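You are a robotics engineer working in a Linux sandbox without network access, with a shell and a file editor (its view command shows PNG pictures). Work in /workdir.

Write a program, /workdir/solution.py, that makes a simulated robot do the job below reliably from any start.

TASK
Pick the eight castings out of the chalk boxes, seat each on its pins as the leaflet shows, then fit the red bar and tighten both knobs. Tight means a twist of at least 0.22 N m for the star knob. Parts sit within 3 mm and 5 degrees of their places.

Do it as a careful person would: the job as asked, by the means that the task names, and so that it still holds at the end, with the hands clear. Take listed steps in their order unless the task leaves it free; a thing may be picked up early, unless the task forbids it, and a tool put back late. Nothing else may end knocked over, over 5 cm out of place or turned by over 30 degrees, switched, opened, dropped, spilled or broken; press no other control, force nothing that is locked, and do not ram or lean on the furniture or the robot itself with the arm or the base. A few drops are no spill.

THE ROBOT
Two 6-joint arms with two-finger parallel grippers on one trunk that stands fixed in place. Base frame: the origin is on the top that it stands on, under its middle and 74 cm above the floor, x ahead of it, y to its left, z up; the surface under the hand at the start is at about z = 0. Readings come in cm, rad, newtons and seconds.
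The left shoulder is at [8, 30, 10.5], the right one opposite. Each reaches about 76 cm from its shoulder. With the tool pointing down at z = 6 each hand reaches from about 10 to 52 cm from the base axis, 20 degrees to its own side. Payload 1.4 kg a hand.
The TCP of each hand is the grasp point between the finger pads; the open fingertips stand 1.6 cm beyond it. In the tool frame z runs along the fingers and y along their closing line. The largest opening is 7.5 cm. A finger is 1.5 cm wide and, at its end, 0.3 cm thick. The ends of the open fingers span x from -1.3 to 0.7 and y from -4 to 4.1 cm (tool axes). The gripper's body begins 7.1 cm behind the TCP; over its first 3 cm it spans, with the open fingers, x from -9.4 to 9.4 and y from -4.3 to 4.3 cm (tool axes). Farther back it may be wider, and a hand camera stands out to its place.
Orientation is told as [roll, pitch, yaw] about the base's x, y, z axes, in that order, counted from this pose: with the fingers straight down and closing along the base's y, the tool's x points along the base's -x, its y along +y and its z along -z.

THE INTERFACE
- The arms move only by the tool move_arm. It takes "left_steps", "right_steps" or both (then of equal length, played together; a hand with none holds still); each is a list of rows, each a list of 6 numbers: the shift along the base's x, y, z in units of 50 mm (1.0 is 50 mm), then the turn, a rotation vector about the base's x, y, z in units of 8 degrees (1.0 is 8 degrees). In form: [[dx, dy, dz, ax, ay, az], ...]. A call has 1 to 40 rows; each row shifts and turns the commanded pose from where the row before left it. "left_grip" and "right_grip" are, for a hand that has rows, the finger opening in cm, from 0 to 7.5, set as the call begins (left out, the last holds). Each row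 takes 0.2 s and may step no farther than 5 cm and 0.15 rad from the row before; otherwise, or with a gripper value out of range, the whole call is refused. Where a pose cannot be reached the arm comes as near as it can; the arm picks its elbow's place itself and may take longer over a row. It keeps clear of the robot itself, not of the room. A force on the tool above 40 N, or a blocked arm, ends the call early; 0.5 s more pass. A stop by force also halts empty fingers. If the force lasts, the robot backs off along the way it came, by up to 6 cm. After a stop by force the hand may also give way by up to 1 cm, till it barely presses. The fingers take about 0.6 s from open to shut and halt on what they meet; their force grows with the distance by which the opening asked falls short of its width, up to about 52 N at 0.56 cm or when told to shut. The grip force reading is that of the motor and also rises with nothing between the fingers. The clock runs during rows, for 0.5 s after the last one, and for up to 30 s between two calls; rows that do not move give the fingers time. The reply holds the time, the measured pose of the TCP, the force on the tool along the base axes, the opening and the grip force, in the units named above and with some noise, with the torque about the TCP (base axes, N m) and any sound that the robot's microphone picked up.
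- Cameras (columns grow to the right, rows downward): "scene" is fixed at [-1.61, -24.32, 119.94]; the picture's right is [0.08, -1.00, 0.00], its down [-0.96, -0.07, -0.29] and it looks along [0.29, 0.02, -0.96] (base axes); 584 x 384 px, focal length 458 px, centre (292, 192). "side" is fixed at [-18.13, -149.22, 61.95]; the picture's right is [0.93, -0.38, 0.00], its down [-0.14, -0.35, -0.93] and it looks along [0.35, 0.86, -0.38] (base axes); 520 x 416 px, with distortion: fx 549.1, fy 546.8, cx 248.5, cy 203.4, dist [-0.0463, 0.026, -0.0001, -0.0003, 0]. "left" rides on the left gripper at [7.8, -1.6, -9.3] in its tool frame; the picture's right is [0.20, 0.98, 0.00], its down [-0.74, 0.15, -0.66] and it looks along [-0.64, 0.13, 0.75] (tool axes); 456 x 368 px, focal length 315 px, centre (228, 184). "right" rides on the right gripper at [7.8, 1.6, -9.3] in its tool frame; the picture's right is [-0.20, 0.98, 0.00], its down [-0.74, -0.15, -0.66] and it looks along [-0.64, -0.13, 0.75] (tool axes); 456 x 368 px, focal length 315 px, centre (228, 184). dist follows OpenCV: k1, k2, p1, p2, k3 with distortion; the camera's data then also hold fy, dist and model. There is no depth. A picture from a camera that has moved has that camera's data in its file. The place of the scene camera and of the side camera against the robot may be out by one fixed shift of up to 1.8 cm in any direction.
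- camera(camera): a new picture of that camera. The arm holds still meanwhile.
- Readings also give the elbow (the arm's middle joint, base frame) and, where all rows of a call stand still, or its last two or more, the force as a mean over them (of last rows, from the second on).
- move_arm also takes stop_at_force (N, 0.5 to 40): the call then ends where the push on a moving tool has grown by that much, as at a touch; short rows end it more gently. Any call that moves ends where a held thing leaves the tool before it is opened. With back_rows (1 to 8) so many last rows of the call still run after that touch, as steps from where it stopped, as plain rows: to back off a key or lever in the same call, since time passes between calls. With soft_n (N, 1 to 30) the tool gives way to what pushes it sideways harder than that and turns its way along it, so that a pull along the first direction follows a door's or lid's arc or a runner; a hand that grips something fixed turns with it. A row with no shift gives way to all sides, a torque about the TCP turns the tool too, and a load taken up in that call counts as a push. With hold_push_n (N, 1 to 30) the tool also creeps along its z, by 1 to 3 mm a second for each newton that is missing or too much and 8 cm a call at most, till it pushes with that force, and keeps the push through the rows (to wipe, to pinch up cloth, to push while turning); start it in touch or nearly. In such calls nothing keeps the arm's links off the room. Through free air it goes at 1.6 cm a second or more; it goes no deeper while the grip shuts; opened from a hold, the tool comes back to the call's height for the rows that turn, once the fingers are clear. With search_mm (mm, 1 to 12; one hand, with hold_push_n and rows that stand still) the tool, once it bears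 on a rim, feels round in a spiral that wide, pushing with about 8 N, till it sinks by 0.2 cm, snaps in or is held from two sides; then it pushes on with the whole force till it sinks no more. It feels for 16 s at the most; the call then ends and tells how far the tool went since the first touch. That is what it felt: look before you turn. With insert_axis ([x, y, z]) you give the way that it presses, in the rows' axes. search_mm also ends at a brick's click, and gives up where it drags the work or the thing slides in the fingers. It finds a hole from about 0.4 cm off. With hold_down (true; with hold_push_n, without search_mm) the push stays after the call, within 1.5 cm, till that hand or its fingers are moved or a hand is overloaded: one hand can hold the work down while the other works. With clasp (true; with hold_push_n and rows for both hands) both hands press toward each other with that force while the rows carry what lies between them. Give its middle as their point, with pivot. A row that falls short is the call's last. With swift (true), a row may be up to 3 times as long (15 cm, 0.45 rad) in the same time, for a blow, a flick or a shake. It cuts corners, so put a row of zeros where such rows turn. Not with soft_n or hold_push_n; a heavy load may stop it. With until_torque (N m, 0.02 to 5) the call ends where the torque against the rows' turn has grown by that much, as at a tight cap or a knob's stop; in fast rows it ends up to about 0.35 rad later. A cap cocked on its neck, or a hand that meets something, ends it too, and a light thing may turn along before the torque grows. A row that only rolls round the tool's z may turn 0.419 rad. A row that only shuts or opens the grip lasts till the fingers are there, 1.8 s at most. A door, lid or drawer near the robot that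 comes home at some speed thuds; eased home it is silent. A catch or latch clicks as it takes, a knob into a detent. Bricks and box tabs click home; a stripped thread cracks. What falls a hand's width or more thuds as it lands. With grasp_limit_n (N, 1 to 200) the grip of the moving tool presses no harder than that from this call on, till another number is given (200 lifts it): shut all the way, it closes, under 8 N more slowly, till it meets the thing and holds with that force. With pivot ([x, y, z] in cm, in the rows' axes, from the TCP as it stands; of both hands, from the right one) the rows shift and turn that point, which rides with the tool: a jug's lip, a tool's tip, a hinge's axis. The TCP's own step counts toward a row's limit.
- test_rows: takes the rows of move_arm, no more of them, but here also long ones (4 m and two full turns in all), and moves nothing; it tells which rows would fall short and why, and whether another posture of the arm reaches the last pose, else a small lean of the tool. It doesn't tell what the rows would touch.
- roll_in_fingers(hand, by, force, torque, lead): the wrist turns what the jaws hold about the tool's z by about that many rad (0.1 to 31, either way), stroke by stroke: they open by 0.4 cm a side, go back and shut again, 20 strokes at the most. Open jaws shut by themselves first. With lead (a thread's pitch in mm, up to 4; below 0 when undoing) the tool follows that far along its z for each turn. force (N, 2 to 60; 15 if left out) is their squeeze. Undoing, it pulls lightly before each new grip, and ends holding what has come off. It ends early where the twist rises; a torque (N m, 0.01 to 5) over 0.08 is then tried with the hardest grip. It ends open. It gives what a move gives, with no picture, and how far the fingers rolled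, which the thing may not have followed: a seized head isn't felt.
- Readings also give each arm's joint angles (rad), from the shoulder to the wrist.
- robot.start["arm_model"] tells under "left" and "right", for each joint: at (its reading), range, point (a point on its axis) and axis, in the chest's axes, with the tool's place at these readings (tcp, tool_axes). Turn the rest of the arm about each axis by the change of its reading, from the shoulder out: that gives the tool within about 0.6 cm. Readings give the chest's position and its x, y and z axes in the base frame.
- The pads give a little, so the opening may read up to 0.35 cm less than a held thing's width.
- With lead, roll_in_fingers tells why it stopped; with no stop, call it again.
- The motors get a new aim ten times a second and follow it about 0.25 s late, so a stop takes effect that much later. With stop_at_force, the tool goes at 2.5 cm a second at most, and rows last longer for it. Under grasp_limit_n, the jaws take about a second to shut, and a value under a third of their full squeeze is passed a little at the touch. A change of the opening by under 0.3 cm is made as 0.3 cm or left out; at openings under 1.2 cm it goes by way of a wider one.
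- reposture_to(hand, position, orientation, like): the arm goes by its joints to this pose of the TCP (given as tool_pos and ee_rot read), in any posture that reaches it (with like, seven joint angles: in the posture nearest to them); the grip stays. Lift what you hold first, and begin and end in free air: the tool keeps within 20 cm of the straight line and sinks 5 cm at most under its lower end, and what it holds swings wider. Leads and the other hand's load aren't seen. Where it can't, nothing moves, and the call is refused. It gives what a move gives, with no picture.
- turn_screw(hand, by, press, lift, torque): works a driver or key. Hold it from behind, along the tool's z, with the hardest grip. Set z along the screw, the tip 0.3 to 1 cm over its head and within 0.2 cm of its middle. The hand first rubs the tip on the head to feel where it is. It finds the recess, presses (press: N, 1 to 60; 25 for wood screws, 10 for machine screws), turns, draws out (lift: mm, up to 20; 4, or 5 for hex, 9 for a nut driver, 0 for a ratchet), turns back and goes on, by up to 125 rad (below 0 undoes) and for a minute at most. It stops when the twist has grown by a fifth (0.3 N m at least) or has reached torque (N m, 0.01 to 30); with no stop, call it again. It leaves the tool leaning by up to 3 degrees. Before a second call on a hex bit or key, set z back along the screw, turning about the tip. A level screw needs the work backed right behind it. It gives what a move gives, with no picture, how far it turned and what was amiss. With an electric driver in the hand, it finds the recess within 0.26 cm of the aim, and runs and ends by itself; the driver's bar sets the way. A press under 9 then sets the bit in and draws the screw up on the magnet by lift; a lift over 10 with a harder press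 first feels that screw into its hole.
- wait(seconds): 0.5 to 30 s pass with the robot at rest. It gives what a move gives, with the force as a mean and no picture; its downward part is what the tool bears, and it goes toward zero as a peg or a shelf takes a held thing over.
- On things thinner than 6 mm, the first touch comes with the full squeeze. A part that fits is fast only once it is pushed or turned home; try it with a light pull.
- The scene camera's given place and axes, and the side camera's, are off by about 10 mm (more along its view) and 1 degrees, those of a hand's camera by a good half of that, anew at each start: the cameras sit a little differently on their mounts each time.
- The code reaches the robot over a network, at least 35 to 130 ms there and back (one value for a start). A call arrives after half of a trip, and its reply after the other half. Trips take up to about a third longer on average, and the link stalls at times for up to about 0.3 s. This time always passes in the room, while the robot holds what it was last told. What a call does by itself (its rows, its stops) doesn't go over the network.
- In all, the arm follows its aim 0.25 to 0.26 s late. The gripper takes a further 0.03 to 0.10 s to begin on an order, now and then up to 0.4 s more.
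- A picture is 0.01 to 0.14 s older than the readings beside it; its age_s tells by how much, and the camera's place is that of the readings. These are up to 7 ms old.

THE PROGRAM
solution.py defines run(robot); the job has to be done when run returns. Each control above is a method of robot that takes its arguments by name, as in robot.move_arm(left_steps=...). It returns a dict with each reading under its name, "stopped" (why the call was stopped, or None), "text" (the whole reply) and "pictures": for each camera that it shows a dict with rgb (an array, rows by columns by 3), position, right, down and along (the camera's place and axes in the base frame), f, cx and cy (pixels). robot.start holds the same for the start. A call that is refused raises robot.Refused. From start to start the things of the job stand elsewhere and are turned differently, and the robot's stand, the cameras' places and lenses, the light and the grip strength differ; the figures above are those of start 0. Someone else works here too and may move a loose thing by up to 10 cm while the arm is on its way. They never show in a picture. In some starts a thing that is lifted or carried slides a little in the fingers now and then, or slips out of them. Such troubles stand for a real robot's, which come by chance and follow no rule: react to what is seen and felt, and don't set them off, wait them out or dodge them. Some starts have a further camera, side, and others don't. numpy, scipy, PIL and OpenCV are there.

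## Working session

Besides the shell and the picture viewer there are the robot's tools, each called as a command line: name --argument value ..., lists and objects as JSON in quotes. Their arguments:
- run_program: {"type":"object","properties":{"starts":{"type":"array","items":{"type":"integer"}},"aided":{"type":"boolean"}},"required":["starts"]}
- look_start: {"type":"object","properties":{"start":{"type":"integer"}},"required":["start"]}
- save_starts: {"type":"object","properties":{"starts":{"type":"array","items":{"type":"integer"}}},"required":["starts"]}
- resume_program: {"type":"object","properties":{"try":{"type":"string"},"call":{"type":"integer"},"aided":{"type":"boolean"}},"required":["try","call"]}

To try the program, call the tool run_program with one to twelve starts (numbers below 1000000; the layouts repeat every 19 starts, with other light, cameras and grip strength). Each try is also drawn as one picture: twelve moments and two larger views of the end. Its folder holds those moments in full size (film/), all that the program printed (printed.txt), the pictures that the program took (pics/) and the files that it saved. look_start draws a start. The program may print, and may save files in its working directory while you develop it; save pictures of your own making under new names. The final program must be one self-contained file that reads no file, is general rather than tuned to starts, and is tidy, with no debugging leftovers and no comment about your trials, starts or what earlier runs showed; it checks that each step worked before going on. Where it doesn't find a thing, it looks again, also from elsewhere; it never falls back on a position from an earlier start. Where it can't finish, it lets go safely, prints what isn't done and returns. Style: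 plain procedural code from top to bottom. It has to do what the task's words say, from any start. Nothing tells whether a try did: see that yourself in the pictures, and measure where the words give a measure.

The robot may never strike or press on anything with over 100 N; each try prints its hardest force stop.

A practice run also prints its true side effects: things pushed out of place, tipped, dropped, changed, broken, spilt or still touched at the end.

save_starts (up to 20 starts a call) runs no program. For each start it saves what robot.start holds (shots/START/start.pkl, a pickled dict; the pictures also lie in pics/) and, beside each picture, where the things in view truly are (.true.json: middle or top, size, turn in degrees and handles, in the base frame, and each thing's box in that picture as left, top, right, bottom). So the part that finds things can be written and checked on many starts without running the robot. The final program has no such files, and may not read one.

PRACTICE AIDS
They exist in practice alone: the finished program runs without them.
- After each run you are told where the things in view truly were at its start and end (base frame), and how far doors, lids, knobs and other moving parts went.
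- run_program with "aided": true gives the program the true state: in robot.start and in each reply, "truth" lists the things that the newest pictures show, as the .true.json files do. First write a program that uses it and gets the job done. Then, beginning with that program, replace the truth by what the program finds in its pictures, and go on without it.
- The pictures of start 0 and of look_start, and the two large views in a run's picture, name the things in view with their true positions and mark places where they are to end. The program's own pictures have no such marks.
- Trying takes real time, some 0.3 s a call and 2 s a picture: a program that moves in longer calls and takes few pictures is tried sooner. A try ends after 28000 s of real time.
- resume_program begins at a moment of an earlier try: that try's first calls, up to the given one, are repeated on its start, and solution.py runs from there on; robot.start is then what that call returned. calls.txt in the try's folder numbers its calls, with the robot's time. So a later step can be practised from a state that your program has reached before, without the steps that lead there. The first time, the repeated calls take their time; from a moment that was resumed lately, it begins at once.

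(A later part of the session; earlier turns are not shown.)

```bash
cd /workdir; cat src/80_handle.py
```

```text
# ---------------------------------------------------------------- taking, carrying and setting down

def pick(job, arm, name, grip, spare):
    """Takes a thing that has just been seen on the table and lifts it, aiming by sight on the way down."""
    model = job["models"][name]
    on_thing, width = model["grips"][grip], model["widths"][grip]
    if model["kind"] == "knob" or spare < SPARE:
        set_fingers(job, arm, min(OPEN, width + spare))
    else:
        open_hand(job, arm)
    draw_maps(job)
    over = room_above(job, job["places"][name] @ on_thing, arm["gap"], model["hull"][:, 2].max() + 0.5)
    if not travel(job, arm, backed(job["places"][name] @ on_thing, over + 2.0)):
        return False
    for search in (1.5, 0.6):
        pic = look(job, arm)
        fit = match_near(pic, model, job["places"][name], search, 6 * DEG, ON_TABLE)
        if not convincing(fit, 0.65):
            slide(job, arm, backed(pic["tool"], 2.0), 2.0)
            return False
        note_sighting(job, pic, name, fit)
        if search > 1:
            steer(job, arm, backed(job["places"][name] @ on_thing, over), width, 0.25)
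    if arm["gap"] > width + spare + 0.3:
        set_fingers(job, arm, width + spare)
    if take(job, arm, name, on_thing, width, over):
        slide(job, arm, backed(tool_of(job, arm), 4.0), 1.0)
    return arm["thing"] is not None


def steer(job, arm, goal, width, tolerance):
    """Brings the fingertips, this far apart, to where the goal puts them. False if they stay far off."""
    tips = np.array([(0, way * width / 2, TIP) for way in (-1, 1)])
    slide(job, arm, goal, 0.8)
    settle(job, arm, goal, tips, tolerance, 2)
    return miss_of(job, arm, goal, tips) < 0.7


def take(job, arm, name, on_thing, width, over):
    """Goes down from this far over a thing and shuts the fingers on it. The arm notes its pose in the tool's frame."""
    if not steer(job, arm, job["places"][name] @ on_thing, width, 0.18):
        slide(job, arm, backed(tool_of(job, arm), over + 1.0), 0.8)
        return False
    held, opening = inv(tool_of(job, arm)) @ job["places"][name], arm["gap"]
    if job["models"][name]["kind"] == "knob":
        # Jaws that snap shut on the edge of a round thing shoot it away.
        set_fingers(job, arm, 0.0, GENTLE)
    set_fingers(job, arm, 0.0)
    if abs(arm["gap"] - width) > 0.8:
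        let_go(job, arm, opening)
        return False
    arm["thing"], arm["held"] = job["models"][name], shift(y=inv(on_thing)[1, 3] - held[1, 3]) @ held
    forget(job, name)
    draw_maps(job)
    return True


def let_go(job, arm, opening):
    """Opens the fingers and draws them straight back. A thing that they held is taken to stay where it is."""
    tool = tool_of(job, arm)
    if arm["thing"]:
        job["places"][arm["thing"]["name"]], arm["thing"] = thing_of(job, arm), None
    set_fingers(job, arm, min(OPEN, opening))
    slide(job, arm, backed(tool, 4.2), 0.8)


def check_hold(job, arm, pic):
    """Notes how the thing sits in the fingers, as this picture shows it. False if it isn't seen there."""
    model, held = arm["thing"], arm["held"]
    fit = match_near(pic, model, pic["tool"] @ held, 0.5, 8 * DEG, IN_HAND)
    if fit["match"] < 0.8:
        tilts = (9, 3) if model["kind"] == "bar" else (30, 6)
        slid = [pic["tool"] @ shift(z=z) @ turn(y=tilt * DEG) @ held for z, tilt in grid_of((0.6, 0.6), tilts)]
        shifts = at_height(grid_of((1.5, 0.15), (1.5, 0.15)), 0.0)
        tried = [best_shift(pic, model["channel"], edges_of(model, pic, pose)[::2], pose, shifts) for pose in slid]
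        other = match_near(pic, model, max(tried, key=lambda entry: entry[1])[0], 0.25, 4 * DEG, IN_HAND)
        fit = other if other["match"] > max(fit["match"] + 0.1, 0.8) else fit
    if fit["match"] < 0.6:
        return False
    seen = inv(pic["tool"]) @ fit["pose"]
    arm["held"] = seen @ shift((inv(seen) @ held)[0, 3]) if model["kind"] == "bar" else seen
    return True


def set_down(job, arm, pose):
    """Lowers the held thing till it meets the table in this pose, and lets go."""
    if any(arm["thing"] and travel(job, arm, backed(pose @ inv(arm["held"]), 3.5)) for _ in range(3)):
        if arm["thing"] and arm["held"][2, 2] < -0.6:
            check_hold(job, arm, look(job, arm))
        for rise in (1.4, 0.0):
            if arm["thing"]:
                z = -0.3 if arm["thing"]["kind"] == "knob" and tilt_of(pose) < 5 * DEG else 0.1
                slide(job, arm, backed(shift(z=z) @ pose @ inv(arm["held"]), rise), 0.5, touching=not rise)
    let_go(job, arm, arm["gap"] + SPARE)


# ---------------------------------------------------------------- fitting things to the jig

def see_nest(job, arm, pic):
    """The jig's pose in the picture of a hand that holds a thing. By a stud, the fitted bar shows it best."""
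    jig = see_jig(job, pic)
    if arm["thing"]["kind"] == "knob":
        bar, pic = job["models"]["red bar"], dict(pic, hidden=pic["hidden"].copy())
        hide(pic, pic["tool"] @ arm["held"], grid_of((2.2, 4.4), (2.2, 4.4), (1.5, 3.0)) + [0, 0, 1.5])
        fit = match_near(pic, bar, jig @ bar["nest"], 0.4, 0, np.array([0.01, 0.01, 0.01, 0.3, 0.3, 0.15]))
        if fit["match"] > 0.7 and fit["good"].sum() > 30:
            jig = learn(job, aim_camera(job, pic), lambda belief: jig_of(belief) @ bar["nest"], fit) @ inv(bar["nest"])
    return jig


def line_up(job, arm, target, tries):
    """Brings the held thing to this pose on the jig, by sight. Returns where that is for the arm, or None."""
    for attempt in range(tries + 1):
        pic = look(job, arm)
        if not arm["thing"] or not check_hold(job, arm, pic):
            return None
        marks, tolerance = arm["thing"]["marks"], 0.17 if arm["thing"]["kind"] == "casting" else 0.13
        goal = see_nest(job, arm, pic) @ target
        misses = apply(thing_of(job, arm), marks) - apply(goal, marks)
        aside = norm(misses[:, :2], axis=1).max()
        if attempt == tries or (aside < tolerance and abs(misses[:, 2]).max() < 0.3):
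            return goal if aside < 0.6 else None
        if slide(job, arm, goal @ inv(arm["held"]), 0.6):
            settle(job, arm, goal @ inv(arm["held"]), apply(arm["held"], marks), tolerance, 2)


def view_bar_end(job, arm):
    """Brings the free hand to where it looks across the held bar's nearer end. Returns that hand, or None."""
    helper, jig = other_arm(job, arm), jig_of(job["belief"])
    target = apply(jig, (0, np.sign(BASE[helper["side"]][1]) * BAR_HALF[0], STUD_TOP))
    draw_maps(job, standing=arm)
    cost, pose = view_from(job, helper["side"], target, yaw_of(jig), (22, 26, 30, 36, 42), 25.0)
    open_hand(job, helper)
    arrived = np.isfinite(cost) and swing_to(job, helper, joints_for(job, helper["side"], pose))
    draw_maps(job)
    return helper if arrived else None


def check_bar_end(job, arm, helper):
    """Notes how the bar sits lengthwise in the fingers, which only the other hand's camera can see."""
    pic = look(job, arm)
    check_hold(job, arm, pic)
    expected = inv(see_jig(job, pic)) @ thing_of(job, arm)
    pic = look(job, helper)
    jig = see_jig(job, pic)
    rows, columns = np.indices(pic["hidden"].shape)
    along = on_plane(pic, inv(jig) @ pic["pose"], np.dstack([columns, rows]), expected[2, 3])[0][..., 1]
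    pic["hidden"] = np.maximum(pic["hidden"], along * np.sign(BASE[helper["side"]][1]) < 7).astype(np.float32)
    fit = match_near(pic, arm["thing"], jig @ expected, 1.5, 0, np.array([0.02, 0.01, 0.02, 0.6, 0.3, 0.15]))
    if fit["match"] > 0.6:
        arm["held"] = arm["held"] @ shift((inv(jig @ expected) @ fit["pose"])[0, 3])


def lower(job, arm, above, depth):
    """Lowers the held thing from this pose in stages, feeling round where it comes to rest. True if it went down."""
    spiral = [shift(*0.45 * np.sin(a / 4) * np.array([np.cos(a), np.sin(a)])) for a in np.linspace(0, 4 * np.pi, 33)]
    for share in (0.4, 0.7, 1.0):
        goal = shift(z=-share * depth) @ above @ inv(arm["held"])
        slide(job, arm, goal, 0.35, touching=True)
        if arm["thing"] and tool_of(job, arm)[2, 3] > goal[2, 3] + 0.5:
            drive(job, arm, joints_for(job, arm["side"], spiral @ goal), touching=True)
        if not arm["thing"] or tool_of(job, arm)[2, 3] > goal[2, 3] + 0.5:
            return False
    return True


def seat(job, arm, turned):
    """Gets the held thing onto its pins or studs; a knob till its thread has taken. The hand keeps its hold."""
    model, helper = arm["thing"], None
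    nest, hover = model["nest"] @ turn(z=turned), model["entry"] + HOVER
    if not travel(job, arm, jig_of(job["belief"]) @ shift(z=hover + 1.0 + model["weight"]) @ nest @ inv(arm["held"])):
        return False
    if model["kind"] == "bar" and line_up(job, arm, shift(z=hover + 0.3) @ nest, 2) is not None:
        helper = view_bar_end(job, arm)
    for nudge in NUDGES:
        if helper and arm["thing"]:
            check_bar_end(job, arm, helper)
        above = line_up(job, arm, shift(*nudge, hover) @ nest, 4)
        if above is None:
            return False
        if start_thread(job, arm, above) if model["kind"] == "knob" else lower(job, arm, above, hover):
            return True
        if arm["thing"]:
            slide(job, arm, above @ inv(arm["held"]), 0.6)
    return False


def check_off(job, arm, name):
    """Counts a thing as done if the hand's camera sees it in its nest, from where it is or from farther off."""
    model = job["models"][name]
    if norm((job["places"][name] - jig_of(job["belief"]) @ model["nest"])[:2, 3]) > 1.5:
        return False
    for distance in (None, 22, 30):
        nest = jig_of(job["belief"]) @ model["nest"]
        if distance:
            draw_maps(job)
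            cost, pose = view_from(job, arm["side"], nest[:3, 3], 0.0, distance + np.arange(0, 12, 3), 1.0)
            if not np.isfinite(cost) or not travel(job, arm, pose):
                continue
        open_hand(job, arm)
        pic = look(job, arm)
        fit_nest = see_jig(job, pic) @ model["nest"]
        fit = match_near(pic, model, fit_nest, 0.25, np.pi / 6 * (model["kind"] == "knob"), ON_TABLE)
        misses = apply(inv(fit_nest) @ fit["pose"], model["marks"]) - model["marks"]
        if convincing(fit) and (abs(misses) < IN_NEST[model["kind"]]).all():
            claim(job, name, nest)
            job["done"].add(name)
            return True
    return False
```

```bash
cd /workdir; cat src/82_right.py; cat src/70_plan.py
```

```text
# ---------------------------------------------------------------- setting a fallen thing upright

def all_round_grips(model):
    """The tool's poses on a thing from every side, across it or by its faces, with their widths and costs.

    Grips with the fingertips alone, far from the thing's middle, or by its thin edge are dear.
    """
    lines = [(flat(x, y, yaw, z), width) for x, y, z, yaw, width in model["lines"]]
    lines += [(shift(*xy.mean(0)) @ turn(x=way * np.pi / 2), np.nan) for xy, *_ in model["prisms"] for way in (-1, 1)]
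    angles, shorts = np.reshape(np.meshgrid(np.arange(24) * 15 * DEG, [-0.3, 0.3, 1.0, TIP]), (2, -1))
    ways = hinge(1, angles) @ DOWN @ np.array([shift(z=-short) for short in shorts])
    depths, backs = np.array(FINGER_SECTIONS)[::-1, :2].T
    grips = []
    for line, width in lines:
        x, y, z = np.moveaxis(apply_each(inv(line @ ways), model["relief"][::5]), -1, 0)
        between = (z < TIP) & (x < 0.7) & (x > np.interp(z, depths, backs))
        low, high = np.where(between, y, 9).min(1), np.where(between, y, -9).max(1)
        misfit = np.nan_to_num(abs(high - low - width))
        for k in np.flatnonzero(((z > -5.5) | (abs(x) > 11)).all(1) & (high > low) & (misfit < 0.4)):
            pose = line @ ways[k] @ shift(y=(low[k] + high[k]) / 2)
            lever = norm(apply(pose, (0, 0, 0.8)) - model["middle"])
            thin = np.isnan(width) and high[k] - low[k] < 1.7
            grips.append((pose, high[k] - low[k], 1.5 * (shorts[k] == TIP) + 0.5 * lever + 2.5 * thin + 3 * misfit[k]))
    return map(np.array, zip(*grips))


def release_poses(model, lying):
    """Ways to stand a thing on the table, with costs.

    From the cheap ones it tips onto its foot. Dearer ones bring it nearer to upright, and the last keeps it as it lies.
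    """
    middle, foot, ways = model["middle"], model["hull"][model["hull"][:, 2] < 0.2], spokes(24)
    reaches = (foot - middle)[:, :2] @ ways.T
    poses, costs = [np.eye(4)], [0.0]
    for way, reach in zip(ways, reaches.max(0)):
        for tilt in np.array([12, 25, 36, 46, 58, 68, 80, 92, 102]) * DEG:
            falls_flat = (middle[2] * np.sin(tilt) * ways @ way < 0.72 * np.cos(tilt) * reaches.max(0)).all()
            if falls_flat or tilt < tilt_of(lying) - 50 * DEG:
                poses.append(turn(-tilt * way[1], tilt * way[0]))
                costs.append(3 * tilt if falls_flat else 3 + 6 * tilt + 3 * reach)
    poses = np.array(poses + [lying])
    poses[:, :3, 3] -= apply_each(poses, middle[None])[:, 0]
    poses[:, 2, 3] -= apply_each(poses, model["hull"])[..., 2].min(1)
    return poses, np.array(costs + [30.0])


def plan_righting(job, side, name, tried):
    """How to take a fallen thing and where to let go of it, or None. The jaws may come askew and square it up."""
    model, lying = job["models"][name], job["places"][name]
    draw_maps(job, name)
    grips, widths, take = all_round_grips(model)
    skews = np.array([shift(z=0.8) @ turn(x, 0, z) @ shift(z=-0.8) for x, z in SKEWS])
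    picks = np.argwhere((lying @ grips[:, None] @ skews)[..., 2, 2] < -0.6)
    grips, widths, take, skews = grips[picks[:, 0]], widths[picks[:, 0]], take[picks[:, 0]], skews[picks[:, 1]]
    poses, askew = lying @ grips @ skews, picks[:, 1] > 0
    take += sum(reach_costs(job, side, poses, above) for above in (backed(poses, 4.0), shift(z=5.0) @ poses)) / 2
    take += room_costs(job, poses, widths + 1.2 + 0.5 * askew, 6) + 4 * (1 + poses[:, 2, 2]) + 5 * askew
    take += sum(4 * np.exp(-norm(grips - grip, axis=(1, 2)) ** 2) for grip in tried)
    stands, costs = release_poses(model, lying)
    pairs = []
    for k in np.argsort(take)[:600]:
        points, tools = hand_points(widths[k] + 1.6), stands @ grips[k]
        low = (apply_each(tools, points)[..., 2] - 0.8 * (points[:, 2] < -4.5)).min(1)
        total = np.where((low > 0.2) & (tools[:, 2, 2] < -0.25), take[k] + costs + 3 * (1 + tools[:, 2, 2]), np.inf)
        pairs += [(total[j], k, j) for j in np.argsort(total)[:2] if np.isfinite(total[j])]
    spots, best = free_spots(job, model), (np.inf, None)
    way = 0.03 * norm((spots - lying)[:, :2, 3], axis=1) + 0.1 * abs(norm(spots[:, :2, 3] - BASE[side], axis=1) - 36)
    for cost, k, j in sorted(pairs)[:80] * bool(len(spots)):
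        tools = spots @ stands[j] @ grips[k]
        costs = cost + way + reach_costs(job, side, tools, backed(tools, 4.0))
        near = np.argsort(costs)[:60]
        costs = costs[near] + room_costs(job, tools[near], np.full(len(near), widths[k] + 2.5))
        if costs.min() < best[0]:
            best = costs.min(), dict(side=side, grip=grips[k], skew=skews[k], width=widths[k], cost=costs.min(),
                                     stand=spots[near[costs.argmin()]] @ stands[j])
    return best[1]


def set_upright(job, name, plan):
    """Takes a thing as it lies, stands it on the table as planned, and lets it tip onto its foot."""
    model, lying, arm = job["models"][name], job["places"][name], job["arms"][plan["side"]]
    on_thing = plan["grip"] @ plan["skew"]
    open_hand(job, arm)
    draw_maps(job)
    over = room_above(job, lying @ on_thing, OPEN, apply(lying, model["hull"])[:, 2].max() + 0.5)
    if not travel(job, arm, backed(lying @ on_thing, over + 0.5)):
        return
    pic = evidence(job, look(job, arm), name, lying[:3, 3])
    lying = max((shift(*xy) @ lying for xy in grid_of((1.05, 0.15), (1.05, 0.15))),
                key=lambda T: agreement(job, model, [pic], T) - 30 * norm(T - lying))
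    job["places"][name] = tool_of(job, arm) @ arm["mount"] @ inv(pic["pose"]) @ lying
    set_fingers(job, arm, min(OPEN, plan["width"] + 1.6))
    slide(job, arm, backed(job["places"][name] @ on_thing, over), 0.8)
    if take(job, arm, name, on_thing, plan["width"], over):
        slide(job, arm, shift(z=5.0) @ tool_of(job, arm), 0.8)
        arm["held"] = plan["skew"] @ arm["held"]
        set_down(job, arm, plan["stand"])


def recover(job, name, last, reach):
    """Looks for a thing in any attitude within reach of where it last was, and rights it.

    True once it lies upright on the table, or in its nest. One that seems to stand just where a
    close look has missed it may be propped on something, so it is moved as well.
    """
    model, tried = job["models"][name], []
    targets = [last[:2, 3] + offset for offset in ([(0, 0)] + list(reach * spokes(6)) * (reach > 0))]
    for _ in range(14):
        target = np.r_[targets[0], 2.5]
        job["places"][name] = job["places"].get(name, last)
        draw_maps(job)
        views = {side: views_round(job, side, target, model["kind"] == "bar") for side in SIDES}
        side = min(SIDES, key=lambda side: views[side][0])
        arm = job["arms"][side]
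        open_hand(job, arm)
        pics = [look(job, arm) for pose in views[side][1] if travel(job, arm, pose)]
        pics = [evidence(job, pic, name, target) for pic in pics]
        T = locate(job, model, pics, target) if len(pics) > 1 else None
        if T is None or not borne_out(job, model, pics, T):
            targets = targets[1:]
            if not targets:
                break
            continue
        job["places"][name], targets[0] = T, T[:2, 3]
        puzzling = not reach and not tried and norm((T - last)[:2, 3]) < 3.0
        if tilt_of(T) < 15 * DEG and beside_jig(job, T) and abs(T[2, 3]) < 1.0 and not puzzling:
            claim(job, name, levelled(T, 0.0))
            return True
        if tilt_of(T) < 10 * DEG and model["kind"] != "knob" and check_off(job, arm, name):
            return True
        if norm((T[:3, 3] - target)[:2]) < 5.0:
            note_bare_table(job, scene_picture(job))
            plans = [plan for plan in (plan_righting(job, side, name, tried) for side in SIDES) if plan]
            if not plans:
                break
            plan = min(plans, key=lambda plan: plan["cost"])
            tried.append(plan["grip"])
            set_upright(job, name, plan)
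            targets[0] = job["places"][name][:2, 3]
    return False


# ---------------------------------------------------------------- planning

def backed(poses, rise):
    """Tool poses drawn back along the fingers till they are this much higher."""
    result = np.array(poses)
    result[..., :3, 3] += poses[..., :3, 2] * rise / np.minimum(poses[..., 2:3, 2], -0.6)
    return result


def reach_costs(job, side, poses, above):
    """Rules out the poses beyond the arm's limits, and makes those near them dear."""
    room = np.minimum(leeway(job, side, poses), leeway(job, side, above))
    stretch = norm(poses[..., :2, 3] - BASE[side], axis=-1)
    costs = np.interp(room, [-0.035, 0, 0.04, 0.15], [10, 2.5, 0.7, 0]) + (stretch / 50) ** 2
    return np.where(room > -0.035, costs, np.inf)


def room_costs(job, poses, gaps, grazes=0):
    """Rules out the poses at which the hand, opened this wide, would touch something; a close pass is dear.

    So many points of the fingers may graze something, at a cost.
    """
    costs, gaps = np.zeros(len(poses)), np.ceil(4 * gaps) / 4
    for gap in np.unique(gaps):
        points, which = hand_points(gap), gaps == gap
        on_body = points[:, 2] <= -4.5
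        close = heights_over(job["close map"], poses[which], points)
        count = (close[:, ~on_body] <= 0.1).sum(1)
        wide = clearance(job["wide map"], poses[which], points[on_body])
        costs[which] = np.where((count <= grazes) & (close[:, on_body].min(1) > 0.8),
                                np.interp(wide, [-20, 0, 0.5, 2], [20, 8, 1.5, 0]) + 1.5 * count, np.inf)
    return costs


def room_above(job, pose, gap, top):
    """How far the hand has to draw back from this pose for its fingertips to be over top and clear of all else."""
    rises = top - apply(pose, (0, 0, TIP))[2] + np.arange(0, 3.0, 0.25)
    clear = clearance(job["wide map"], np.array([backed(pose, rise) for rise in rises]), hand_points(gap)) > 0.3
    return rises[np.r_[clear[:-1], True].argmax()]


def table_costs(job, side, model, place, spare=SPARE):
    """For each grip, the cost of taking the thing from this place on the table or leaving it there."""
    poses = place @ model["grips"]
    crowded = clearance(job["wide map"], poses, grid_of((0.5, 1), (3.0, 1), (0, 1)) + [0, 0, TIP]) < 0
    room = room_costs(job, poses, model["widths"] + spare, 0 if spare == SPARE else 8)
    return reach_costs(job, side, poses, backed(poses, 4.0)) + room + crowded


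def nest_costs(job, side, model):
    """For each grip, the least cost of fitting the thing, and by how much it is then turned in its nest."""
    turns = np.arange(model["turns"]) * 2 * np.pi / model["turns"]
    costs = []
    for angle in turns:
        poses = jig_of(job["belief"]) @ model["nest"] @ turn(z=angle) @ model["grips"]
        cost = reach_costs(job, side, poses, shift(z=model["entry"] + 1.5) @ poses)
        cost += room_costs(job, poses, model["widths"] + 0.9)
        if model["kind"] == "knob":
            cost += np.where((model["leans"] == 0) & ~model["rough"], abs(joints_for(job, side, poses)[:, 5]), np.inf)
        costs.append(2 * cost + model["costs"] + model["setbacks"][side] + 8 * model["rough"])
    return np.min(costs, 0), turns[np.argmin(costs, 0)]


def free_spots(job, model):
    """Places on the table where the thing could lie with room all round it."""
    spots = np.array([flat(x + 28, y, yaw * DEG) for x, y, yaw in grid_of((18, 3), (54, 3), (165, 30))])
    spots = spots[abs(spots[:, 1, 3] - job["belief"][JIG_AT][1]) < 56]
    outline = cv2.convexHull(model["relief"][:, :2].astype(np.float32))[::2, 0]
    points = at_height(np.r_[outline + 1.0 * outline / norm(outline, axis=1, keepdims=True),
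                             model["relief"][::251, :2]], 0.0)
    return spots[clearance(job["wide map"] + ~job["bare"], spots, points) > -0.1]


def plan_move(job, name, spare=SPARE, ferry=True):
    """The hand, grip and goal for a thing: its nest, or else a spot from which a new grip gets it there."""
    model, place = job["models"][name], levelled(job["places"][name], 0.0)
    draw_maps(job, name, trim=1.0 if spare == SPARE else 2.2)
    take = np.array([table_costs(job, side, model, place, spare) + model["setbacks"][side] for side in SIDES])
    fit, turns = np.swapaxes([nest_costs(job, side, model) for side in SIDES], 0, 1)
    best = np.unravel_index((take + fit).argmin(), take.shape)
    cost, plan = (take + fit)[best], dict(side=SIDES[best[0]], grip=best[1], spot=None, turn=turns[best])
    if ferry and cost > fit.min() + 4.0 and np.isfinite(take).any():
        detour, other = plan_ferry(job, model, place, take + model["costs"], fit)
        cost, plan = (detour, other) if detour + 1.0 < cost else (cost, plan)
    return dict(plan, spare=spare) if np.isfinite(cost) else None


def plan_ferry(job, model, place, take, fit):
    """The best spot on the table to move a thing to, given the costs of taking it and of fitting it."""
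    note_bare_table(job, scene_picture(job))
    spots = free_spots(job, model)
    way = 0.02 * norm(spots[:, :2, 3] - place[:2, 3], axis=1)

    def by_reach(side, costs):
        cheapest = np.argsort(costs)[:16]
        poses = spots[:, None] @ model["grips"][cheapest]
        return np.minimum((reach_costs(job, side, poses, poses) + costs[cheapest]).min(1), SECOND_MOVE)

    guess = way + sum(np.minimum(*map(by_reach, SIDES, leg)) for leg in (take, fit))
    best, hits = (np.inf, None), 0
    for k in np.argsort(guess)[:1200:3]:
        there = np.array([table_costs(job, side, model, spots[k]) for side in SIDES])
        onward = min((there + fit).min(), SECOND_MOVE - np.isfinite(there).mean())
        index, grip = np.unravel_index((take + there).argmin(), there.shape)
        total = (take + there)[index, grip] + way[k] + onward
        if total < best[0]:
            best = (total, dict(side=SIDES[index], grip=grip, spot=spots[k], turn=0.0))
        hits += total < SECOND_MOVE - 1
        if hits >= 25:
            break
    return best


def note_setback(job, name, plan):
    """Makes a grip that didn't work, and those like it, dearer from now on; more so if the arm refused the pose."""
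    model = job["models"][name]
    apart = norm(model["grips"] - model["grips"][plan["grip"]], axis=(1, 2))
    cost, spread = (4.0, 0.6) if job["arms"][plan["side"]]["barred"] else (1.5, 0.4)
    model["setbacks"][plan["side"]] += cost * np.exp(-(apart / spread) ** 2)
```

```bash
cd /workdir; cat src/00_head.py src/50_arm.py
```

```text
"""Load the pin jig: seat eight castings, fit the red keeper bar, tighten both star knobs.

Lengths are in cm and angles in rad. A pose is a 4 x 4 matrix. The scene camera gives the rough
places. The hand cameras give the exact ones: they see the fingers, the thing between them and
the yellow outlines on the jig in one picture, so the arms' own errors drop out.
"""
import cv2
import numpy as np
from numpy.linalg import inv, norm
from scipy.ndimage import map_coordinates
from scipy.optimize import minimize
from scipy.spatial.distance import cdist
from scipy.spatial.transform import Rotation

DEG = np.pi / 180
PIXEL_WEIGHT = 0.5

# ---------------------------------------------------------------- the robot

SIDES = ("left", "right")
BASE = {"left": (6.0, 30.0), "right": (6.0, -30.0)}
SHOULDER_Z, SHOULDER_OUT, UPPER_ARM, FOREARM = 10.5, 2.0, 26.4, (24.5, 6.0)
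WRIST, HAND, TCP_OUT = 7.39, 16.64, 4.4
DOWN = np.diag([-1.0, 1.0, -1.0, 1.0])
JOINT_RANGE = {"left": np.array([[-1.7, -1.2, 0.6, -1.5, -1.45, -2.03], [2.55, 2.0, 3.0, 1.52, 1.45, 2.03]]),
               "right": np.array([[-2.55, -1.2, 0.6, -1.5, -1.45, -2.03], [1.7, 2.0, 3.0, 1.52, 1.45, 2.03]])}
# Friction makes a joint trail its command by about TRAIL; LEVER is its distance from the tool.
TRAIL = np.array([0.4, 1.35, 1.2, 1.25, 0.97, 0.8]) * DEG
LEVER = np.array([40.0, 40.0, 36.0, 25.0, 18.0, 8.0])
# How far each joint gives, per cm of lever, under the weight of the bar.
GIVE = np.array([0.0, 0.05, 0.03, 0.3, 0.3, 0.3]) * DEG
# Postures of the left arm: drawn in, turned out of the other's way, and out of the scene camera's view.
TUCKED = np.array([0.0, 0.0, 1.55, 1.35, 0.0, 0.0])
ASIDE = np.array([1.1, 0.0, 1.55, 1.35, 0.0, 0.0])
AWAY = np.array([2.45, 0.5, 1.2, 1.2, 0.0, 0.0])
OPEN, TIP = 7.5, 1.6
# Limits of the grip force, in N.
GENTLE, FIRM = 5.0, 200.0
# The hand may lean about its closing line, fingers outward, to reach farther.
LEANS = np.array([-24, -16, -8, 0, 8, 16, 24, 32, 38, 44]) * DEG
CAMERA_AT, VIEW_RAY = np.array([7.8, 0.0, -9.3]), np.array([-0.49, 0.0, 0.872])
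# A finger's outline as its camera sees it, in tool axes, y counted from the gripping face.
FINGER_OUTLINE = np.array([[0.52, 2.23, -4.33], [0.57, 0.85, -1.17], [0.62, 0.31, 1.56],
                           [0.56, 0.05, 1.5], [-0.55, 0.04, 1.46], [-2.81, 0.12, -0.99]])
# Its cross sections: z, least x, greatest x, inner y, outer y.
FINGER_SECTIONS = [(1.55, -0.55, 0.62, 0.0, 0.3), (-1.15, -2.9, 0.6, 0.05, 0.85),
                   (-4.3, -5.8, 0.7, 0.15, 2.3), (-7.0, -7.5, 0.9, 0.3, 3.6)]
# The arms refuse poses at which one of these balls (x, y, z, radius in tool axes) meets the robot's
# body, taken as upright rounded boxes: x, y, half length, half width, height, rounding.
GUARDS = np.array([(x, way * y, z, radius) for way in (-1, 1) for x, y, z, radius in
                   [(0.3, 4.9, -2.8, 1.3), (-0.5, 3.4, -4.8, 3.3), (-4.8, 0.6, -7.4, 6.9), (-4.8, 6.2, -5.6, 1.3),
                    (8.9, 2.0, -9.4, 2.0)]])
BODY = [(6, 30, 0, 0, 10.65, 5.8), (6, 30, 4.0, 11.8, 3.7, 0), (6, -30, 0, 0, 10.65, 5.8), (6, -30, 4.0, 11.8, 3.7, 0),
        (0, 0, 0, 0, 100, 4.0)]
POST_ROOM = 7.5

# ---------------------------------------------------------------- the work

# A casting is a set of bosses (x, y, radius, bore radius) joined by webs (boss, boss, half
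# width at each end). Boss 0 lies under the bar; x points from there to the edge of the jig.
CASTING_HEIGHT, WEB_HEIGHT, WEB_RIB = 2.0, 1.1, (0.25, 1.5)
SHAPES = {
    "steering arm": dict(bosses=[(0, 0, 1.1, 0.5), (3.4, 0, 1.1, 0.5), (8.2, 2.6, 1.2, 0.6)],
                         webs=[(0, 1, 0.92, 0.92), (1, 2, 0.92, 0.72)], pinned=[0, 2]),
    "hub carrier": dict(bosses=[(0, 0, 1.1, 0.5), (4.4, 0, 2.1, 1.3), (8.4, 2.4, 0.9, 0.4)],
                        webs=[(0, 1, 0.82, 1.3), (1, 2, 1.1, 0.61)], pinned=[0, 1]),
    "drop link": dict(bosses=[(0, 0, 1.1, 0.5), (8.0, 0, 1.5, 0.8)],
                      webs=[(0, 1, 0.71, 0.9)], pinned=[0, 1]),
    "caliper bracket": dict(bosses=[(0, 0, 1.1, 0.5), (8.4, 0, 1.1, 0.5), (3.0, 2.9, 1.0, 0.4)],
                            webs=[(0, 1, 0.61, 0.61), (1, 2, 0.61, 0.61), (0, 2, 0.61, 0.61)], pinned=[0, 1]),
    "wishbone": dict(bosses=[(0, 0, 1.1, 0.5), (7.8, 1.8, 1.0, 0.5), (7.8, -1.8, 1.0, 0.5)],
                     webs=[(0, 1, 0.62, 0.62), (0, 2, 0.62, 0.62)], pinned=[0, 1, 2]),
}
# Where the jaws take each shape: x, y, the directions of the jaws' faces in degrees, width, cost.
# Grips that cost ROUGH_GRIP or more serve mainly to move a casting to a handier place.
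ROUGH_GRIP, SECOND_MOVE = 2.0, 40.0
GRIPS = {
    "steering arm": [(5.4, 1.1, [28], 1.7, 0.2), (3.37, 0.12, [14], 2.3, 0.6), (8.3, 2.65, [8, 48], 2.4, 2.0),
                     (8.4, 2.7, [-5, 62], 2.5, 3.0), (-0.2, 0, [-15, 15], 2.3, 2.5), (-0.3, 0, [-30, 30], 2.4, 3.5)],
    "hub carrier": [(4.4, 0, [5, 15, 25], 4.2, 0.0), (4.4, 0, [-5, 35], 4.2, 0.4), (4.4, 0, [-15, 45], 4.2, 1.0),
                    (4.4, 0, [-25, 55], 4.3, 2.5)],
    "drop link": [(4.2, 0, [0], 1.65, 0.0), (8.0, 0, [-25, -12, 12, 25], 3.0, 2.0), (8.2, 0, [-40, 40], 3.1, 3.0)],
    "caliper bracket": [(3.0, 1.65, [0], 4.5, 0.0), (3.0, 1.6, [-10, 10], 4.6, 2.0), (8.6, 0, [-28, -14], 2.4, 3.0),
                        (-0.3, -0.1, [22, 37], 2.5, 3.5)],
    "wishbone": [(4.8, 0, [0], 3.9, 0.0), (7.8, 0, [0], 5.6, 2.0), (-0.2, 0, [-15, 15], 2.3, 3.0),
                 (-0.3, 0, [-30, 30], 2.4, 4.0)],
}
# The jaws open by SPARE more than a grip's width; where there is no room for that, by LEAST_SPARE.
SPARE, LEAST_SPARE = 2.0, 1.0
# A fallen thing may be met with the jaws turned by this much about their x and z.
SKEWS = np.array([(0, 0), (20, 0), (-20, 0), (0, 15), (0, -15)]) * DEG
# The nests in the leaflet's order: shape, hand (-1 is its mirror image), row, y on the jig.
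NESTS = {
    "far steering arm": ("steering arm", 1, 1, 9.48), "far hub carrier": ("hub carrier", -1, 1, 4.21),
    "drop link": ("drop link", 1, 1, -3.61), "far caliper bracket": ("caliper bracket", -1, 1, -9.43),
    "near caliper bracket": ("caliper bracket", 1, -1, 12.23), "wishbone": ("wishbone", 1, -1, 3.61),
    "near steering arm": ("steering arm", -1, -1, -4.97), "near hub carrier": ("hub carrier", 1, -1, -10.23),
}
ROW_X, OUTLINE_GAP = 1.52, 0.1
# The jig's origin is the middle of its plate's top.
PLATE_HALF, PLATE_TOP = (12.5, 17.8), 1.2
PAD_TOP, INNER_PIN_TOP, PIN_TOP, POST_TOP, STUD_TOP, STUD_Y = 0.6, 2.4, 3.7, 2.6, 4.5, 15.8
PAD_OUT, JIG_CELL = 0.35, 0.05
RIM_IN, RIM_OUT, RIM_Z, RING_POINTS = 0.01, 0.04, 0.03, 28
BAR_HALF, BAR_THICK, RIB_HALF, RIB_TOP = (17.2, 2.2), 0.8, (11.0, 0.6), 2.4
KNOB_HEIGHT, KNOB_HUB, STAR_FOOT, STAR_CORE, LOBE_OUT, LOBE_RADIUS = 2.7, 0.8, 1.57, 1.39, 1.376, 0.53
# A knob drops by LEAD_IN onto its stud before the thread takes. It is turned on to TIGHT (N m).
LEAD_IN, PITCH, TIGHT, KNOB_OPENING = 0.33, 0.125, 0.6, 5.8
# A thing is lined up HOVER over its pins. If it doesn't go on, it is aimed a little aside the next time.
HOVER = 0.5
NUDGES = [(0, 0), (0, 0), (0.17, 0), (-0.17, 0), (0, 0.17), (0, -0.17)]
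# How far from its nest a thing may seem to lie, along its own axes, when it is on its pins.
IN_NEST = {"casting": (0.35, 0.35, 0.35), "bar": (0.8, 0.35, 0.5), "knob": (0.5, 0.5, 0.5)}
LEAFLET_SLOPE, WALL_X = 2.75, 75.0
# The robot's post and the feet of its arms: x, y, radius, height.
FIXTURES = [(0, 0, 6.5, 4.0), (0, 0, 4.0, 100.0), (6, 30, 5.5, 30.0), (6, -30, 5.5, 30.0)]
FOOT_PLATE = (3.6, 11.4)
# The height maps: corner and number of cells.
MAP, MAP_CELL = (np.array([-30.0, -105.0]), (440, 840)), 0.25
# Where things are looked for: corner and size, and how far at most to either side of the jig.
TABLE, TABLE_HALF = (np.array([-10.0, -90.0]), (85, 180)), 66.0

# ---------------------------------------------------------------- the belief

# One vector holds what the hand cameras teach: the jig's x, y, yaw and z, the x, y and yaw of the
# loose thing in view, and for each arm six joint offsets, two sags and the camera's tilt.
JIG_AT, LOOSE_AT = slice(0, 4), slice(4, 7)
ARM_AT = {"left": slice(7, 18), "right": slice(18, 29)}
DOUBT = np.r_[4.0, 4.0, 0.05, 0.1, 4.0, 4.0, 0.5, np.tile(np.repeat([2.0, 0.7, 0.6], [6, 2, 3]) * DEG, 2)]
VIEW_NOISE = np.array([0.3 * DEG] * 3 + [0.12] * 3)
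# The views that calibrate an arm: x and y on the jig, and the hand's turn in degrees.
JIG_VIEWS = [(0, 0, 0), (-4, 8, -70), (4, -8, 70), (4, 8, 0), (-4, -8, 0)]
# How far a fit may stray from its prior, for a thing on the table and for one in the hand.
ON_TABLE = np.array([0.015, 0.015, 0.1, 0.6, 0.6, 0.3])
IN_HAND = np.array([0.03, 0.03, 0.1, 0.3, 0.3, 0.1])


# ---------------------------------------------------------------- the arms

def read_pose(reply, side):
    T = shift(*reply[side + "_tool_pos"])
    T[:3, :3] = Rotation.from_euler("xyz", reply[side + "_ee_rot"]).as_matrix()
    return T @ DOWN


def new_arm(start, side):
    tool = read_pose(start, side)
    mount = inv(tool) @ prepared(start["pictures"][side])["given"]
    return dict(side=side, q=inverse(side, tool), command=inverse(side, tool), bias=np.zeros(6), trail=TRAIL.copy(),
                gap=start[side + "_finger_gap"], given_mount=mount, mount=mount, in_step=True, barred=False,
                thing=None, held=None)


def joint_errors(errors, q):
    """How far the joints truly lie from their readings: offsets, and sag as the arm stretches."""
    forearm = np.sin(q[..., 1] + q[..., 2])
    total = errors[:6] + np.zeros_like(q)
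    total[..., 1] += errors[6] * (np.sin(q[..., 1]) + forearm - 1.3)
    total[..., 2] += errors[7] * (forearm - 0.9)
    return total


def pose_at(belief, side, q):
    errors = belief[ARM_AT[side]]
    return forward(side, q + joint_errors(errors, q)) @ turn(*errors[8:])


def tool_of(job, arm):
    return pose_at(job["belief"], arm["side"], arm["q"])


def joints_for(job, side, T):
    """The joint readings at which the tool truly has this pose."""
    errors = job["belief"][ARM_AT[side]]
    q = inverse(side, T @ turn(*-errors[8:]))
    return q - joint_errors(errors, q - errors[:6])


def body_gap(side, q):
    """How far the hand and the forearm stay from the robot's own body at a stack of joint readings."""
    tool = forward(side, q)
    out = np.stack([np.cos(q[..., 0]), np.sin(q[..., 0])], -1)
    wrist = (tool @ [-TCP_OUT, 0, -HAND, 1])[..., :2] - BASE[side]
    nearest = BASE[side] + out * np.clip(-out @ BASE[side], 0, norm(wrist, axis=-1))[..., None]
    balls, gaps = apply_each(tool, GUARDS[:, :3]), []
    for x, y, *half, rounding in BODY:
        beyond = abs(balls - [x, y, 0]) - half
        gaps.append(norm(np.maximum(beyond, 0), axis=-1) + np.minimum(beyond.max(-1), 0) - rounding - GUARDS[:, 3])
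    return np.minimum(np.min(gaps, (0, -1)), norm(nearest, axis=-1) - POST_ROOM)


def leeway(job, side, poses):
    """How far the joints stay from their limits at these poses, in rad; nearness to the body counts alike."""
    q, (low, high) = joints_for(job, side, poses), JOINT_RANGE[side]
    bend = q[..., 2] + job["belief"][ARM_AT[side]][2] - low[2]
    room = np.minimum((np.minimum(q - low, high - q) - TRAIL).min(-1), bend)
    near = (room > -0.1) & (poses[..., 0, 3] < 26)
    room[near] = np.minimum(room[near], 0.05 * (body_gap(side, q[near]) - 0.5))
    return room


def other_arm(job, arm):
    return job["arms"][SIDES[arm["side"] == "left"]]


def thing_of(job, arm):
    return tool_of(job, arm) @ arm["held"]


def send(job, arm, rows, **options):
    """One call of move_arm. False if it ended early, which leaves the command about where the arm is.

    A stop does that to both arms. A thing that has slipped out of the fingers is taken to lie below them.
    """
    reply = job["robot"].move_arm(**{arm["side"] + "_steps": rows}, **options)
    for side, each in job["arms"].items():
        each["q"] = inverse(side, read_pose(reply, side))
        each["gap"], each["twist"] = reply[side + "_finger_gap"], reply[side + "_torque"][2]
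    if arm["thing"] and arm["gap"] < 0.5:
        job["fallen"].add(arm["thing"]["name"])
        job["places"][arm["thing"]["name"]], arm["thing"] = levelled(thing_of(job, arm), 0.0), None
    barred = "out of reach" in reply["text"] and np.any(rows)
    arm["barred"] = arm["barred"] or barred
    for each in job["arms"].values():
        if reply["stopped"] or (barred and each is arm):
            each["command"], each["in_step"] = each["q"].copy(), False
    return not (reply["stopped"] or barred)


def get_in_step(job, arm):
    """Gives the arm its command outright, as rows only add to a command that an early end left unknown."""
    pose = forward(arm["side"], arm["command"]) @ DOWN
    try:
        job["robot"].reposture_to(hand=arm["side"], position=pose[:3, 3].tolist(),
                                  orientation=Rotation.from_matrix(pose[:3, :3]).as_euler("xyz").tolist())
    except job["robot"].Refused:
        return
    arm["in_step"] = send(job, arm, [[0.0] * 6])


def rows_for(arm, commands):
    """The rows of move_arm that lead through these joint commands."""
    rows = []
    for q in np.clip(commands, *JOINT_RANGE[arm["side"]]):
        before, after = forward(arm["side"], arm["command"]), forward(arm["side"], q)
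        row = np.r_[(after - before)[:3, 3] / 5, untwist(after @ inv(before))[:3] / (8 * DEG)]
        parts = int(max(norm(row[:3]), norm(row[3:])) / 0.98) + 1
        rows += [(row / parts).tolist()] * parts
        arm["command"] = q
    return rows


def sag(arm, path):
    """How far the joints give under the held thing's weight, along a path of joint readings."""
    if not arm["thing"]:
        return 0.0
    heights = forward(arm["side"], path[:, None] + 1e-3 * np.eye(7, 6))[..., 2, :] @ arm["held"][:, 3]
    return arm["thing"]["weight"] * GIVE * (heights[:, :6] - heights[:, 6:]) / 1e-3


def drive(job, arm, path, rest=2, touching=False, **options):
    """Follows a path of joint readings, each joint led by as much as it trails. False if it was stopped."""
    path = np.vstack([arm["q"], path])
    ways, way, last = np.zeros_like(path), np.zeros(6), path[0]
    for k, q in enumerate(path):
        moves = abs(q - last) * LEVER > 0.04
        ways[k] = way = np.where(moves, np.sign(q - last), way)
        last = np.where(moves, q, last)
    ways = np.where(ways == 0, ways[(ways != 0).argmax(0), np.arange(6)], ways)
    lead = ways * arm["trail"]
    lead[:, 1] *= 0.3 + 0.6 * (np.sin(path[:, 1]) + np.sin(path[:, 1] + path[:, 2]))
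    commands = np.where(ways == 0, arm["command"], path + arm["bias"] + lead + sag(arm, path))
    if "until_torque" in options:
        # The stop goes by the axis of the first row's turn, so that row only rolls.
        commands = np.vstack([arm["command"] + [0, 0, 0, 0, 0, 0.01 * ways[0, 5]], commands])
    rows = rows_for(arm, commands) + [[0.0] * 6] * rest
    if not all(send(job, arm, rows[k:k + 40], **options) for k in range(0, len(rows), 40)):
        return False
    if not touching:
        miss = np.clip(path[-1] - arm["q"], -TRAIL, TRAIL) * abs(way) * (0.5 if len(path) < 8 else 0.2)
        arm["bias"] = np.clip(0.9 * arm["bias"] + miss, -1.3 * TRAIL, 1.3 * TRAIL)
        arm["trail"] = np.clip(arm["trail"] + 0.3 * miss * way, 0.6 * TRAIL, 1.5 * TRAIL)
    return True


def slide(job, arm, goal, pace=1.0, **options):
    """Moves the tool along a straight line, by about pace cm a row."""
    start = tool_of(job, arm)
    way = untwist(inv(start) @ goal)
    count = int(max(norm(way[3:]), 25 * norm(way[:3])) / pace) + 1
    poses = np.array([start @ twist(way * k / count) for k in range(1, count + 1)])
    return drive(job, arm, joints_for(job, arm["side"], poses), **options)


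def miss_of(job, arm, goal, points):
    """How far the worst of these points of the tool lies from where the goal puts it."""
    return norm(apply(tool_of(job, arm), points) - apply(goal, points), axis=1).max()


def settle(job, arm, goal, points, tolerance, tries=4):
    for _ in range(tries):
        if miss_of(job, arm, goal, points) < tolerance or not slide(job, arm, goal):
            break


def set_fingers(job, arm, opening, force=FIRM):
    send(job, arm, [[0.0] * 6], grasp_limit_n=force, **{arm["side"] + "_grip": float(opening)})


def open_hand(job, arm):
    if arm["gap"] < OPEN - 0.5:
        set_fingers(job, arm, OPEN)


def joint_path(start, goal, lift, pace):
    """Joint readings from start to goal, drawn toward the tucked posture on the way by this share."""
    t = np.linspace(0, 1, 101)[:, None]
    swing = np.clip((t - 0.2 * lift) / (1 - 0.4 * lift), 0, 1)
    path = start + swing * (goal - start)
    path[:, 1:5] += lift * np.clip(np.minimum(t, 1 - t) / 0.25, 0, 1) * (TUCKED - path)[:, 1:5]
    length = np.r_[0, np.cumsum(norm(np.diff(path, axis=0) * np.maximum(LEVER, 37), axis=1) + 1e-6)]
    count = int(length[-1] / pace) + 3
    share = np.arange(1, count + 1) / count
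    ease = min(0.5, 2.5 / count)
    share = np.cumsum(np.minimum(np.minimum(share, 1 - share + 0.5 / count) / ease, 1))
    return np.stack([np.interp(share / share[-1] * length[-1], length, joint) for joint in path.T], 1)


def swing_to(job, arm, q):
    """Goes through free air to these joint readings, no higher than it has to."""
    best, points = None, hand_points(arm["gap"])
    if arm["thing"]:
        points = np.r_[points, apply(arm["held"], arm["thing"]["relief"][::41])]
    for lift in (0, 0.1, 0.2, 0.35, 0.5, 0.75, 1.0):
        path = np.vstack([arm["q"], joint_path(arm["q"], q, lift, 1.5)])
        poses = pose_at(job["belief"], arm["side"], path)
        room = clearance(job["wide map"], poses, points)
        room = np.minimum(room, body_gap(arm["side"], path) - 1.0)
        steps = np.arange(len(room))
        wanted = np.minimum(1.2, np.minimum(room[0] + 0.1 * steps, room[-1] + 0.1 * steps[::-1]) - 0.3)
        if best is None or (room - wanted).min() > best[0]:
            best = ((room - wanted).min(), lift)
        if best[0] >= 0:
            break
    arrived = drive(job, arm, joint_path(arm["q"], q, best[1], 3.5 if arm["thing"] else 5.0))
    if arrived and not arm["in_step"]:
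        get_in_step(job, arm)
    return arrived


def park(job, arm, posture):
    q = posture * [np.sign(BASE[arm["side"]][1]), 1, 1, 1, 1, 1]
    if abs(arm["q"] - q)[:4].max() > 0.15:
        swing_to(job, arm, np.r_[q[:5], np.clip(arm["q"][5], -1, 1)])


def travel(job, arm, goal):
    """Takes the tool to a pose in free air, once the other arm is out of its way."""
    other = other_arm(job, arm)
    if other["q"][0] * np.sign(BASE[other["side"]][1]) < ASIDE[0] - 0.2:
        park(job, other, ASIDE)
    return swing_to(job, arm, joints_for(job, arm["side"], goal))


# ---------------------------------------------------------------- room to move

def hand_points(gap):
    """Points on the fingers, the gripper's body and its camera, in tool axes."""
    fingers = [(x, way * (gap / 2 + y), z) for way in (-1, 1)
               for level in np.linspace(FINGER_SECTIONS[:-1], FINGER_SECTIONS[1:], 4).reshape(-1, 5)
               for z, back, front, inner, outer in [level]
               for x in np.linspace(back, front, 4) for y in (inner, outer)]
    body = grid_of((5.0, 2.5), (4.3, 4.3), (7.0, 3.5)) + [-TCP_OUT, 0, -14.1]
    camera = grid_of((1.6, 1.6), (3.2, 1.6), (1.5, 3.0)) + [7.8, 0, -9.3]
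    return np.r_[fingers, body, camera]


def map_cells(xy):
    return np.clip(np.rint((xy - MAP[0]) / MAP_CELL).astype(int), 0, np.array(MAP[1]) - 1)


def heights_over(heights, poses, points):
    """For each pose, how high each of these points of the tool is over what stands below it."""
    world = apply_each(poses, points)
    cells = map_cells(world[..., :2])
    return world[..., 2] - heights[cells[..., 0], cells[..., 1]]


def clearance(heights, poses, points):
    return heights_over(heights, poses, points).min(1)


def raise_map(heights, points):
    cells = map_cells(points[:, :2])
    np.maximum.at(heights, (cells[:, 0], cells[:, 1]), points[:, 2])


def disc(x, y, radius, z):
    xy = grid_of(*[(radius, MAP_CELL / 2)] * 2)
    return at_height(xy[norm(xy, axis=1) <= radius] + [x, y], z)


def leaflet_face(ends, beyond):
    """Points on the sloping front of the leaflet's stand, given the ends of its foot, and this far beyond its sides."""
    start, end = ends
    xy = grid_of((5.0, MAP_CELL / 2), (norm(end - start) / 2 + beyond, MAP_CELL / 2)) + [5, 0]
    stand = flat(*(start + end) / 2, np.arctan2(start[0] - end[0], end[1] - start[1]))
    return apply(stand, at_height(xy, 1.5 + xy[:, 0] * LEAFLET_SLOPE))


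def draw_maps(job, without=None, standing=None, trim=1.0):
    """Height maps of all that stands on the table, grown by a small margin and by a wide one.

    In the first, the leaflet's stand is taken to be shorter by trim at each end than it looks.
    """
    heights = np.zeros(MAP[1], np.float32)
    for x, y, radius, z in FIXTURES:
        raise_map(heights, disc(x, y, radius, z))
    heights[map_cells(np.array([WALL_X, 0]))[0]:] = 100
    if job["jig seen"]:
        raise_map(heights, apply(jig_of(job["belief"]), job["jig"]["relief"]))
    for name, T in job["places"].items():
        if name != without:
            raise_map(heights, apply(T, job["models"][name]["relief"]))
    if standing is not None:
        hand = apply(tool_of(job, standing), grid_of((10.0, 0.5), (5.0, 0.5), (10.0, 2.0)) - [0, 0, 10])
        raise_map(heights, at_height(hand[:, :2], 100.0))
    for key, cells, beyond in (("close map", 3, -trim), ("wide map", 13, 1.0)):
        if job["leaflet"] is not None:
            raise_map(heights, leaflet_face(job["leaflet"], beyond))
        job[key] = cv2.dilate(heights, cv2.getStructuringElement(cv2.MORPH_ELLIPSE, (cells, cells)))
```

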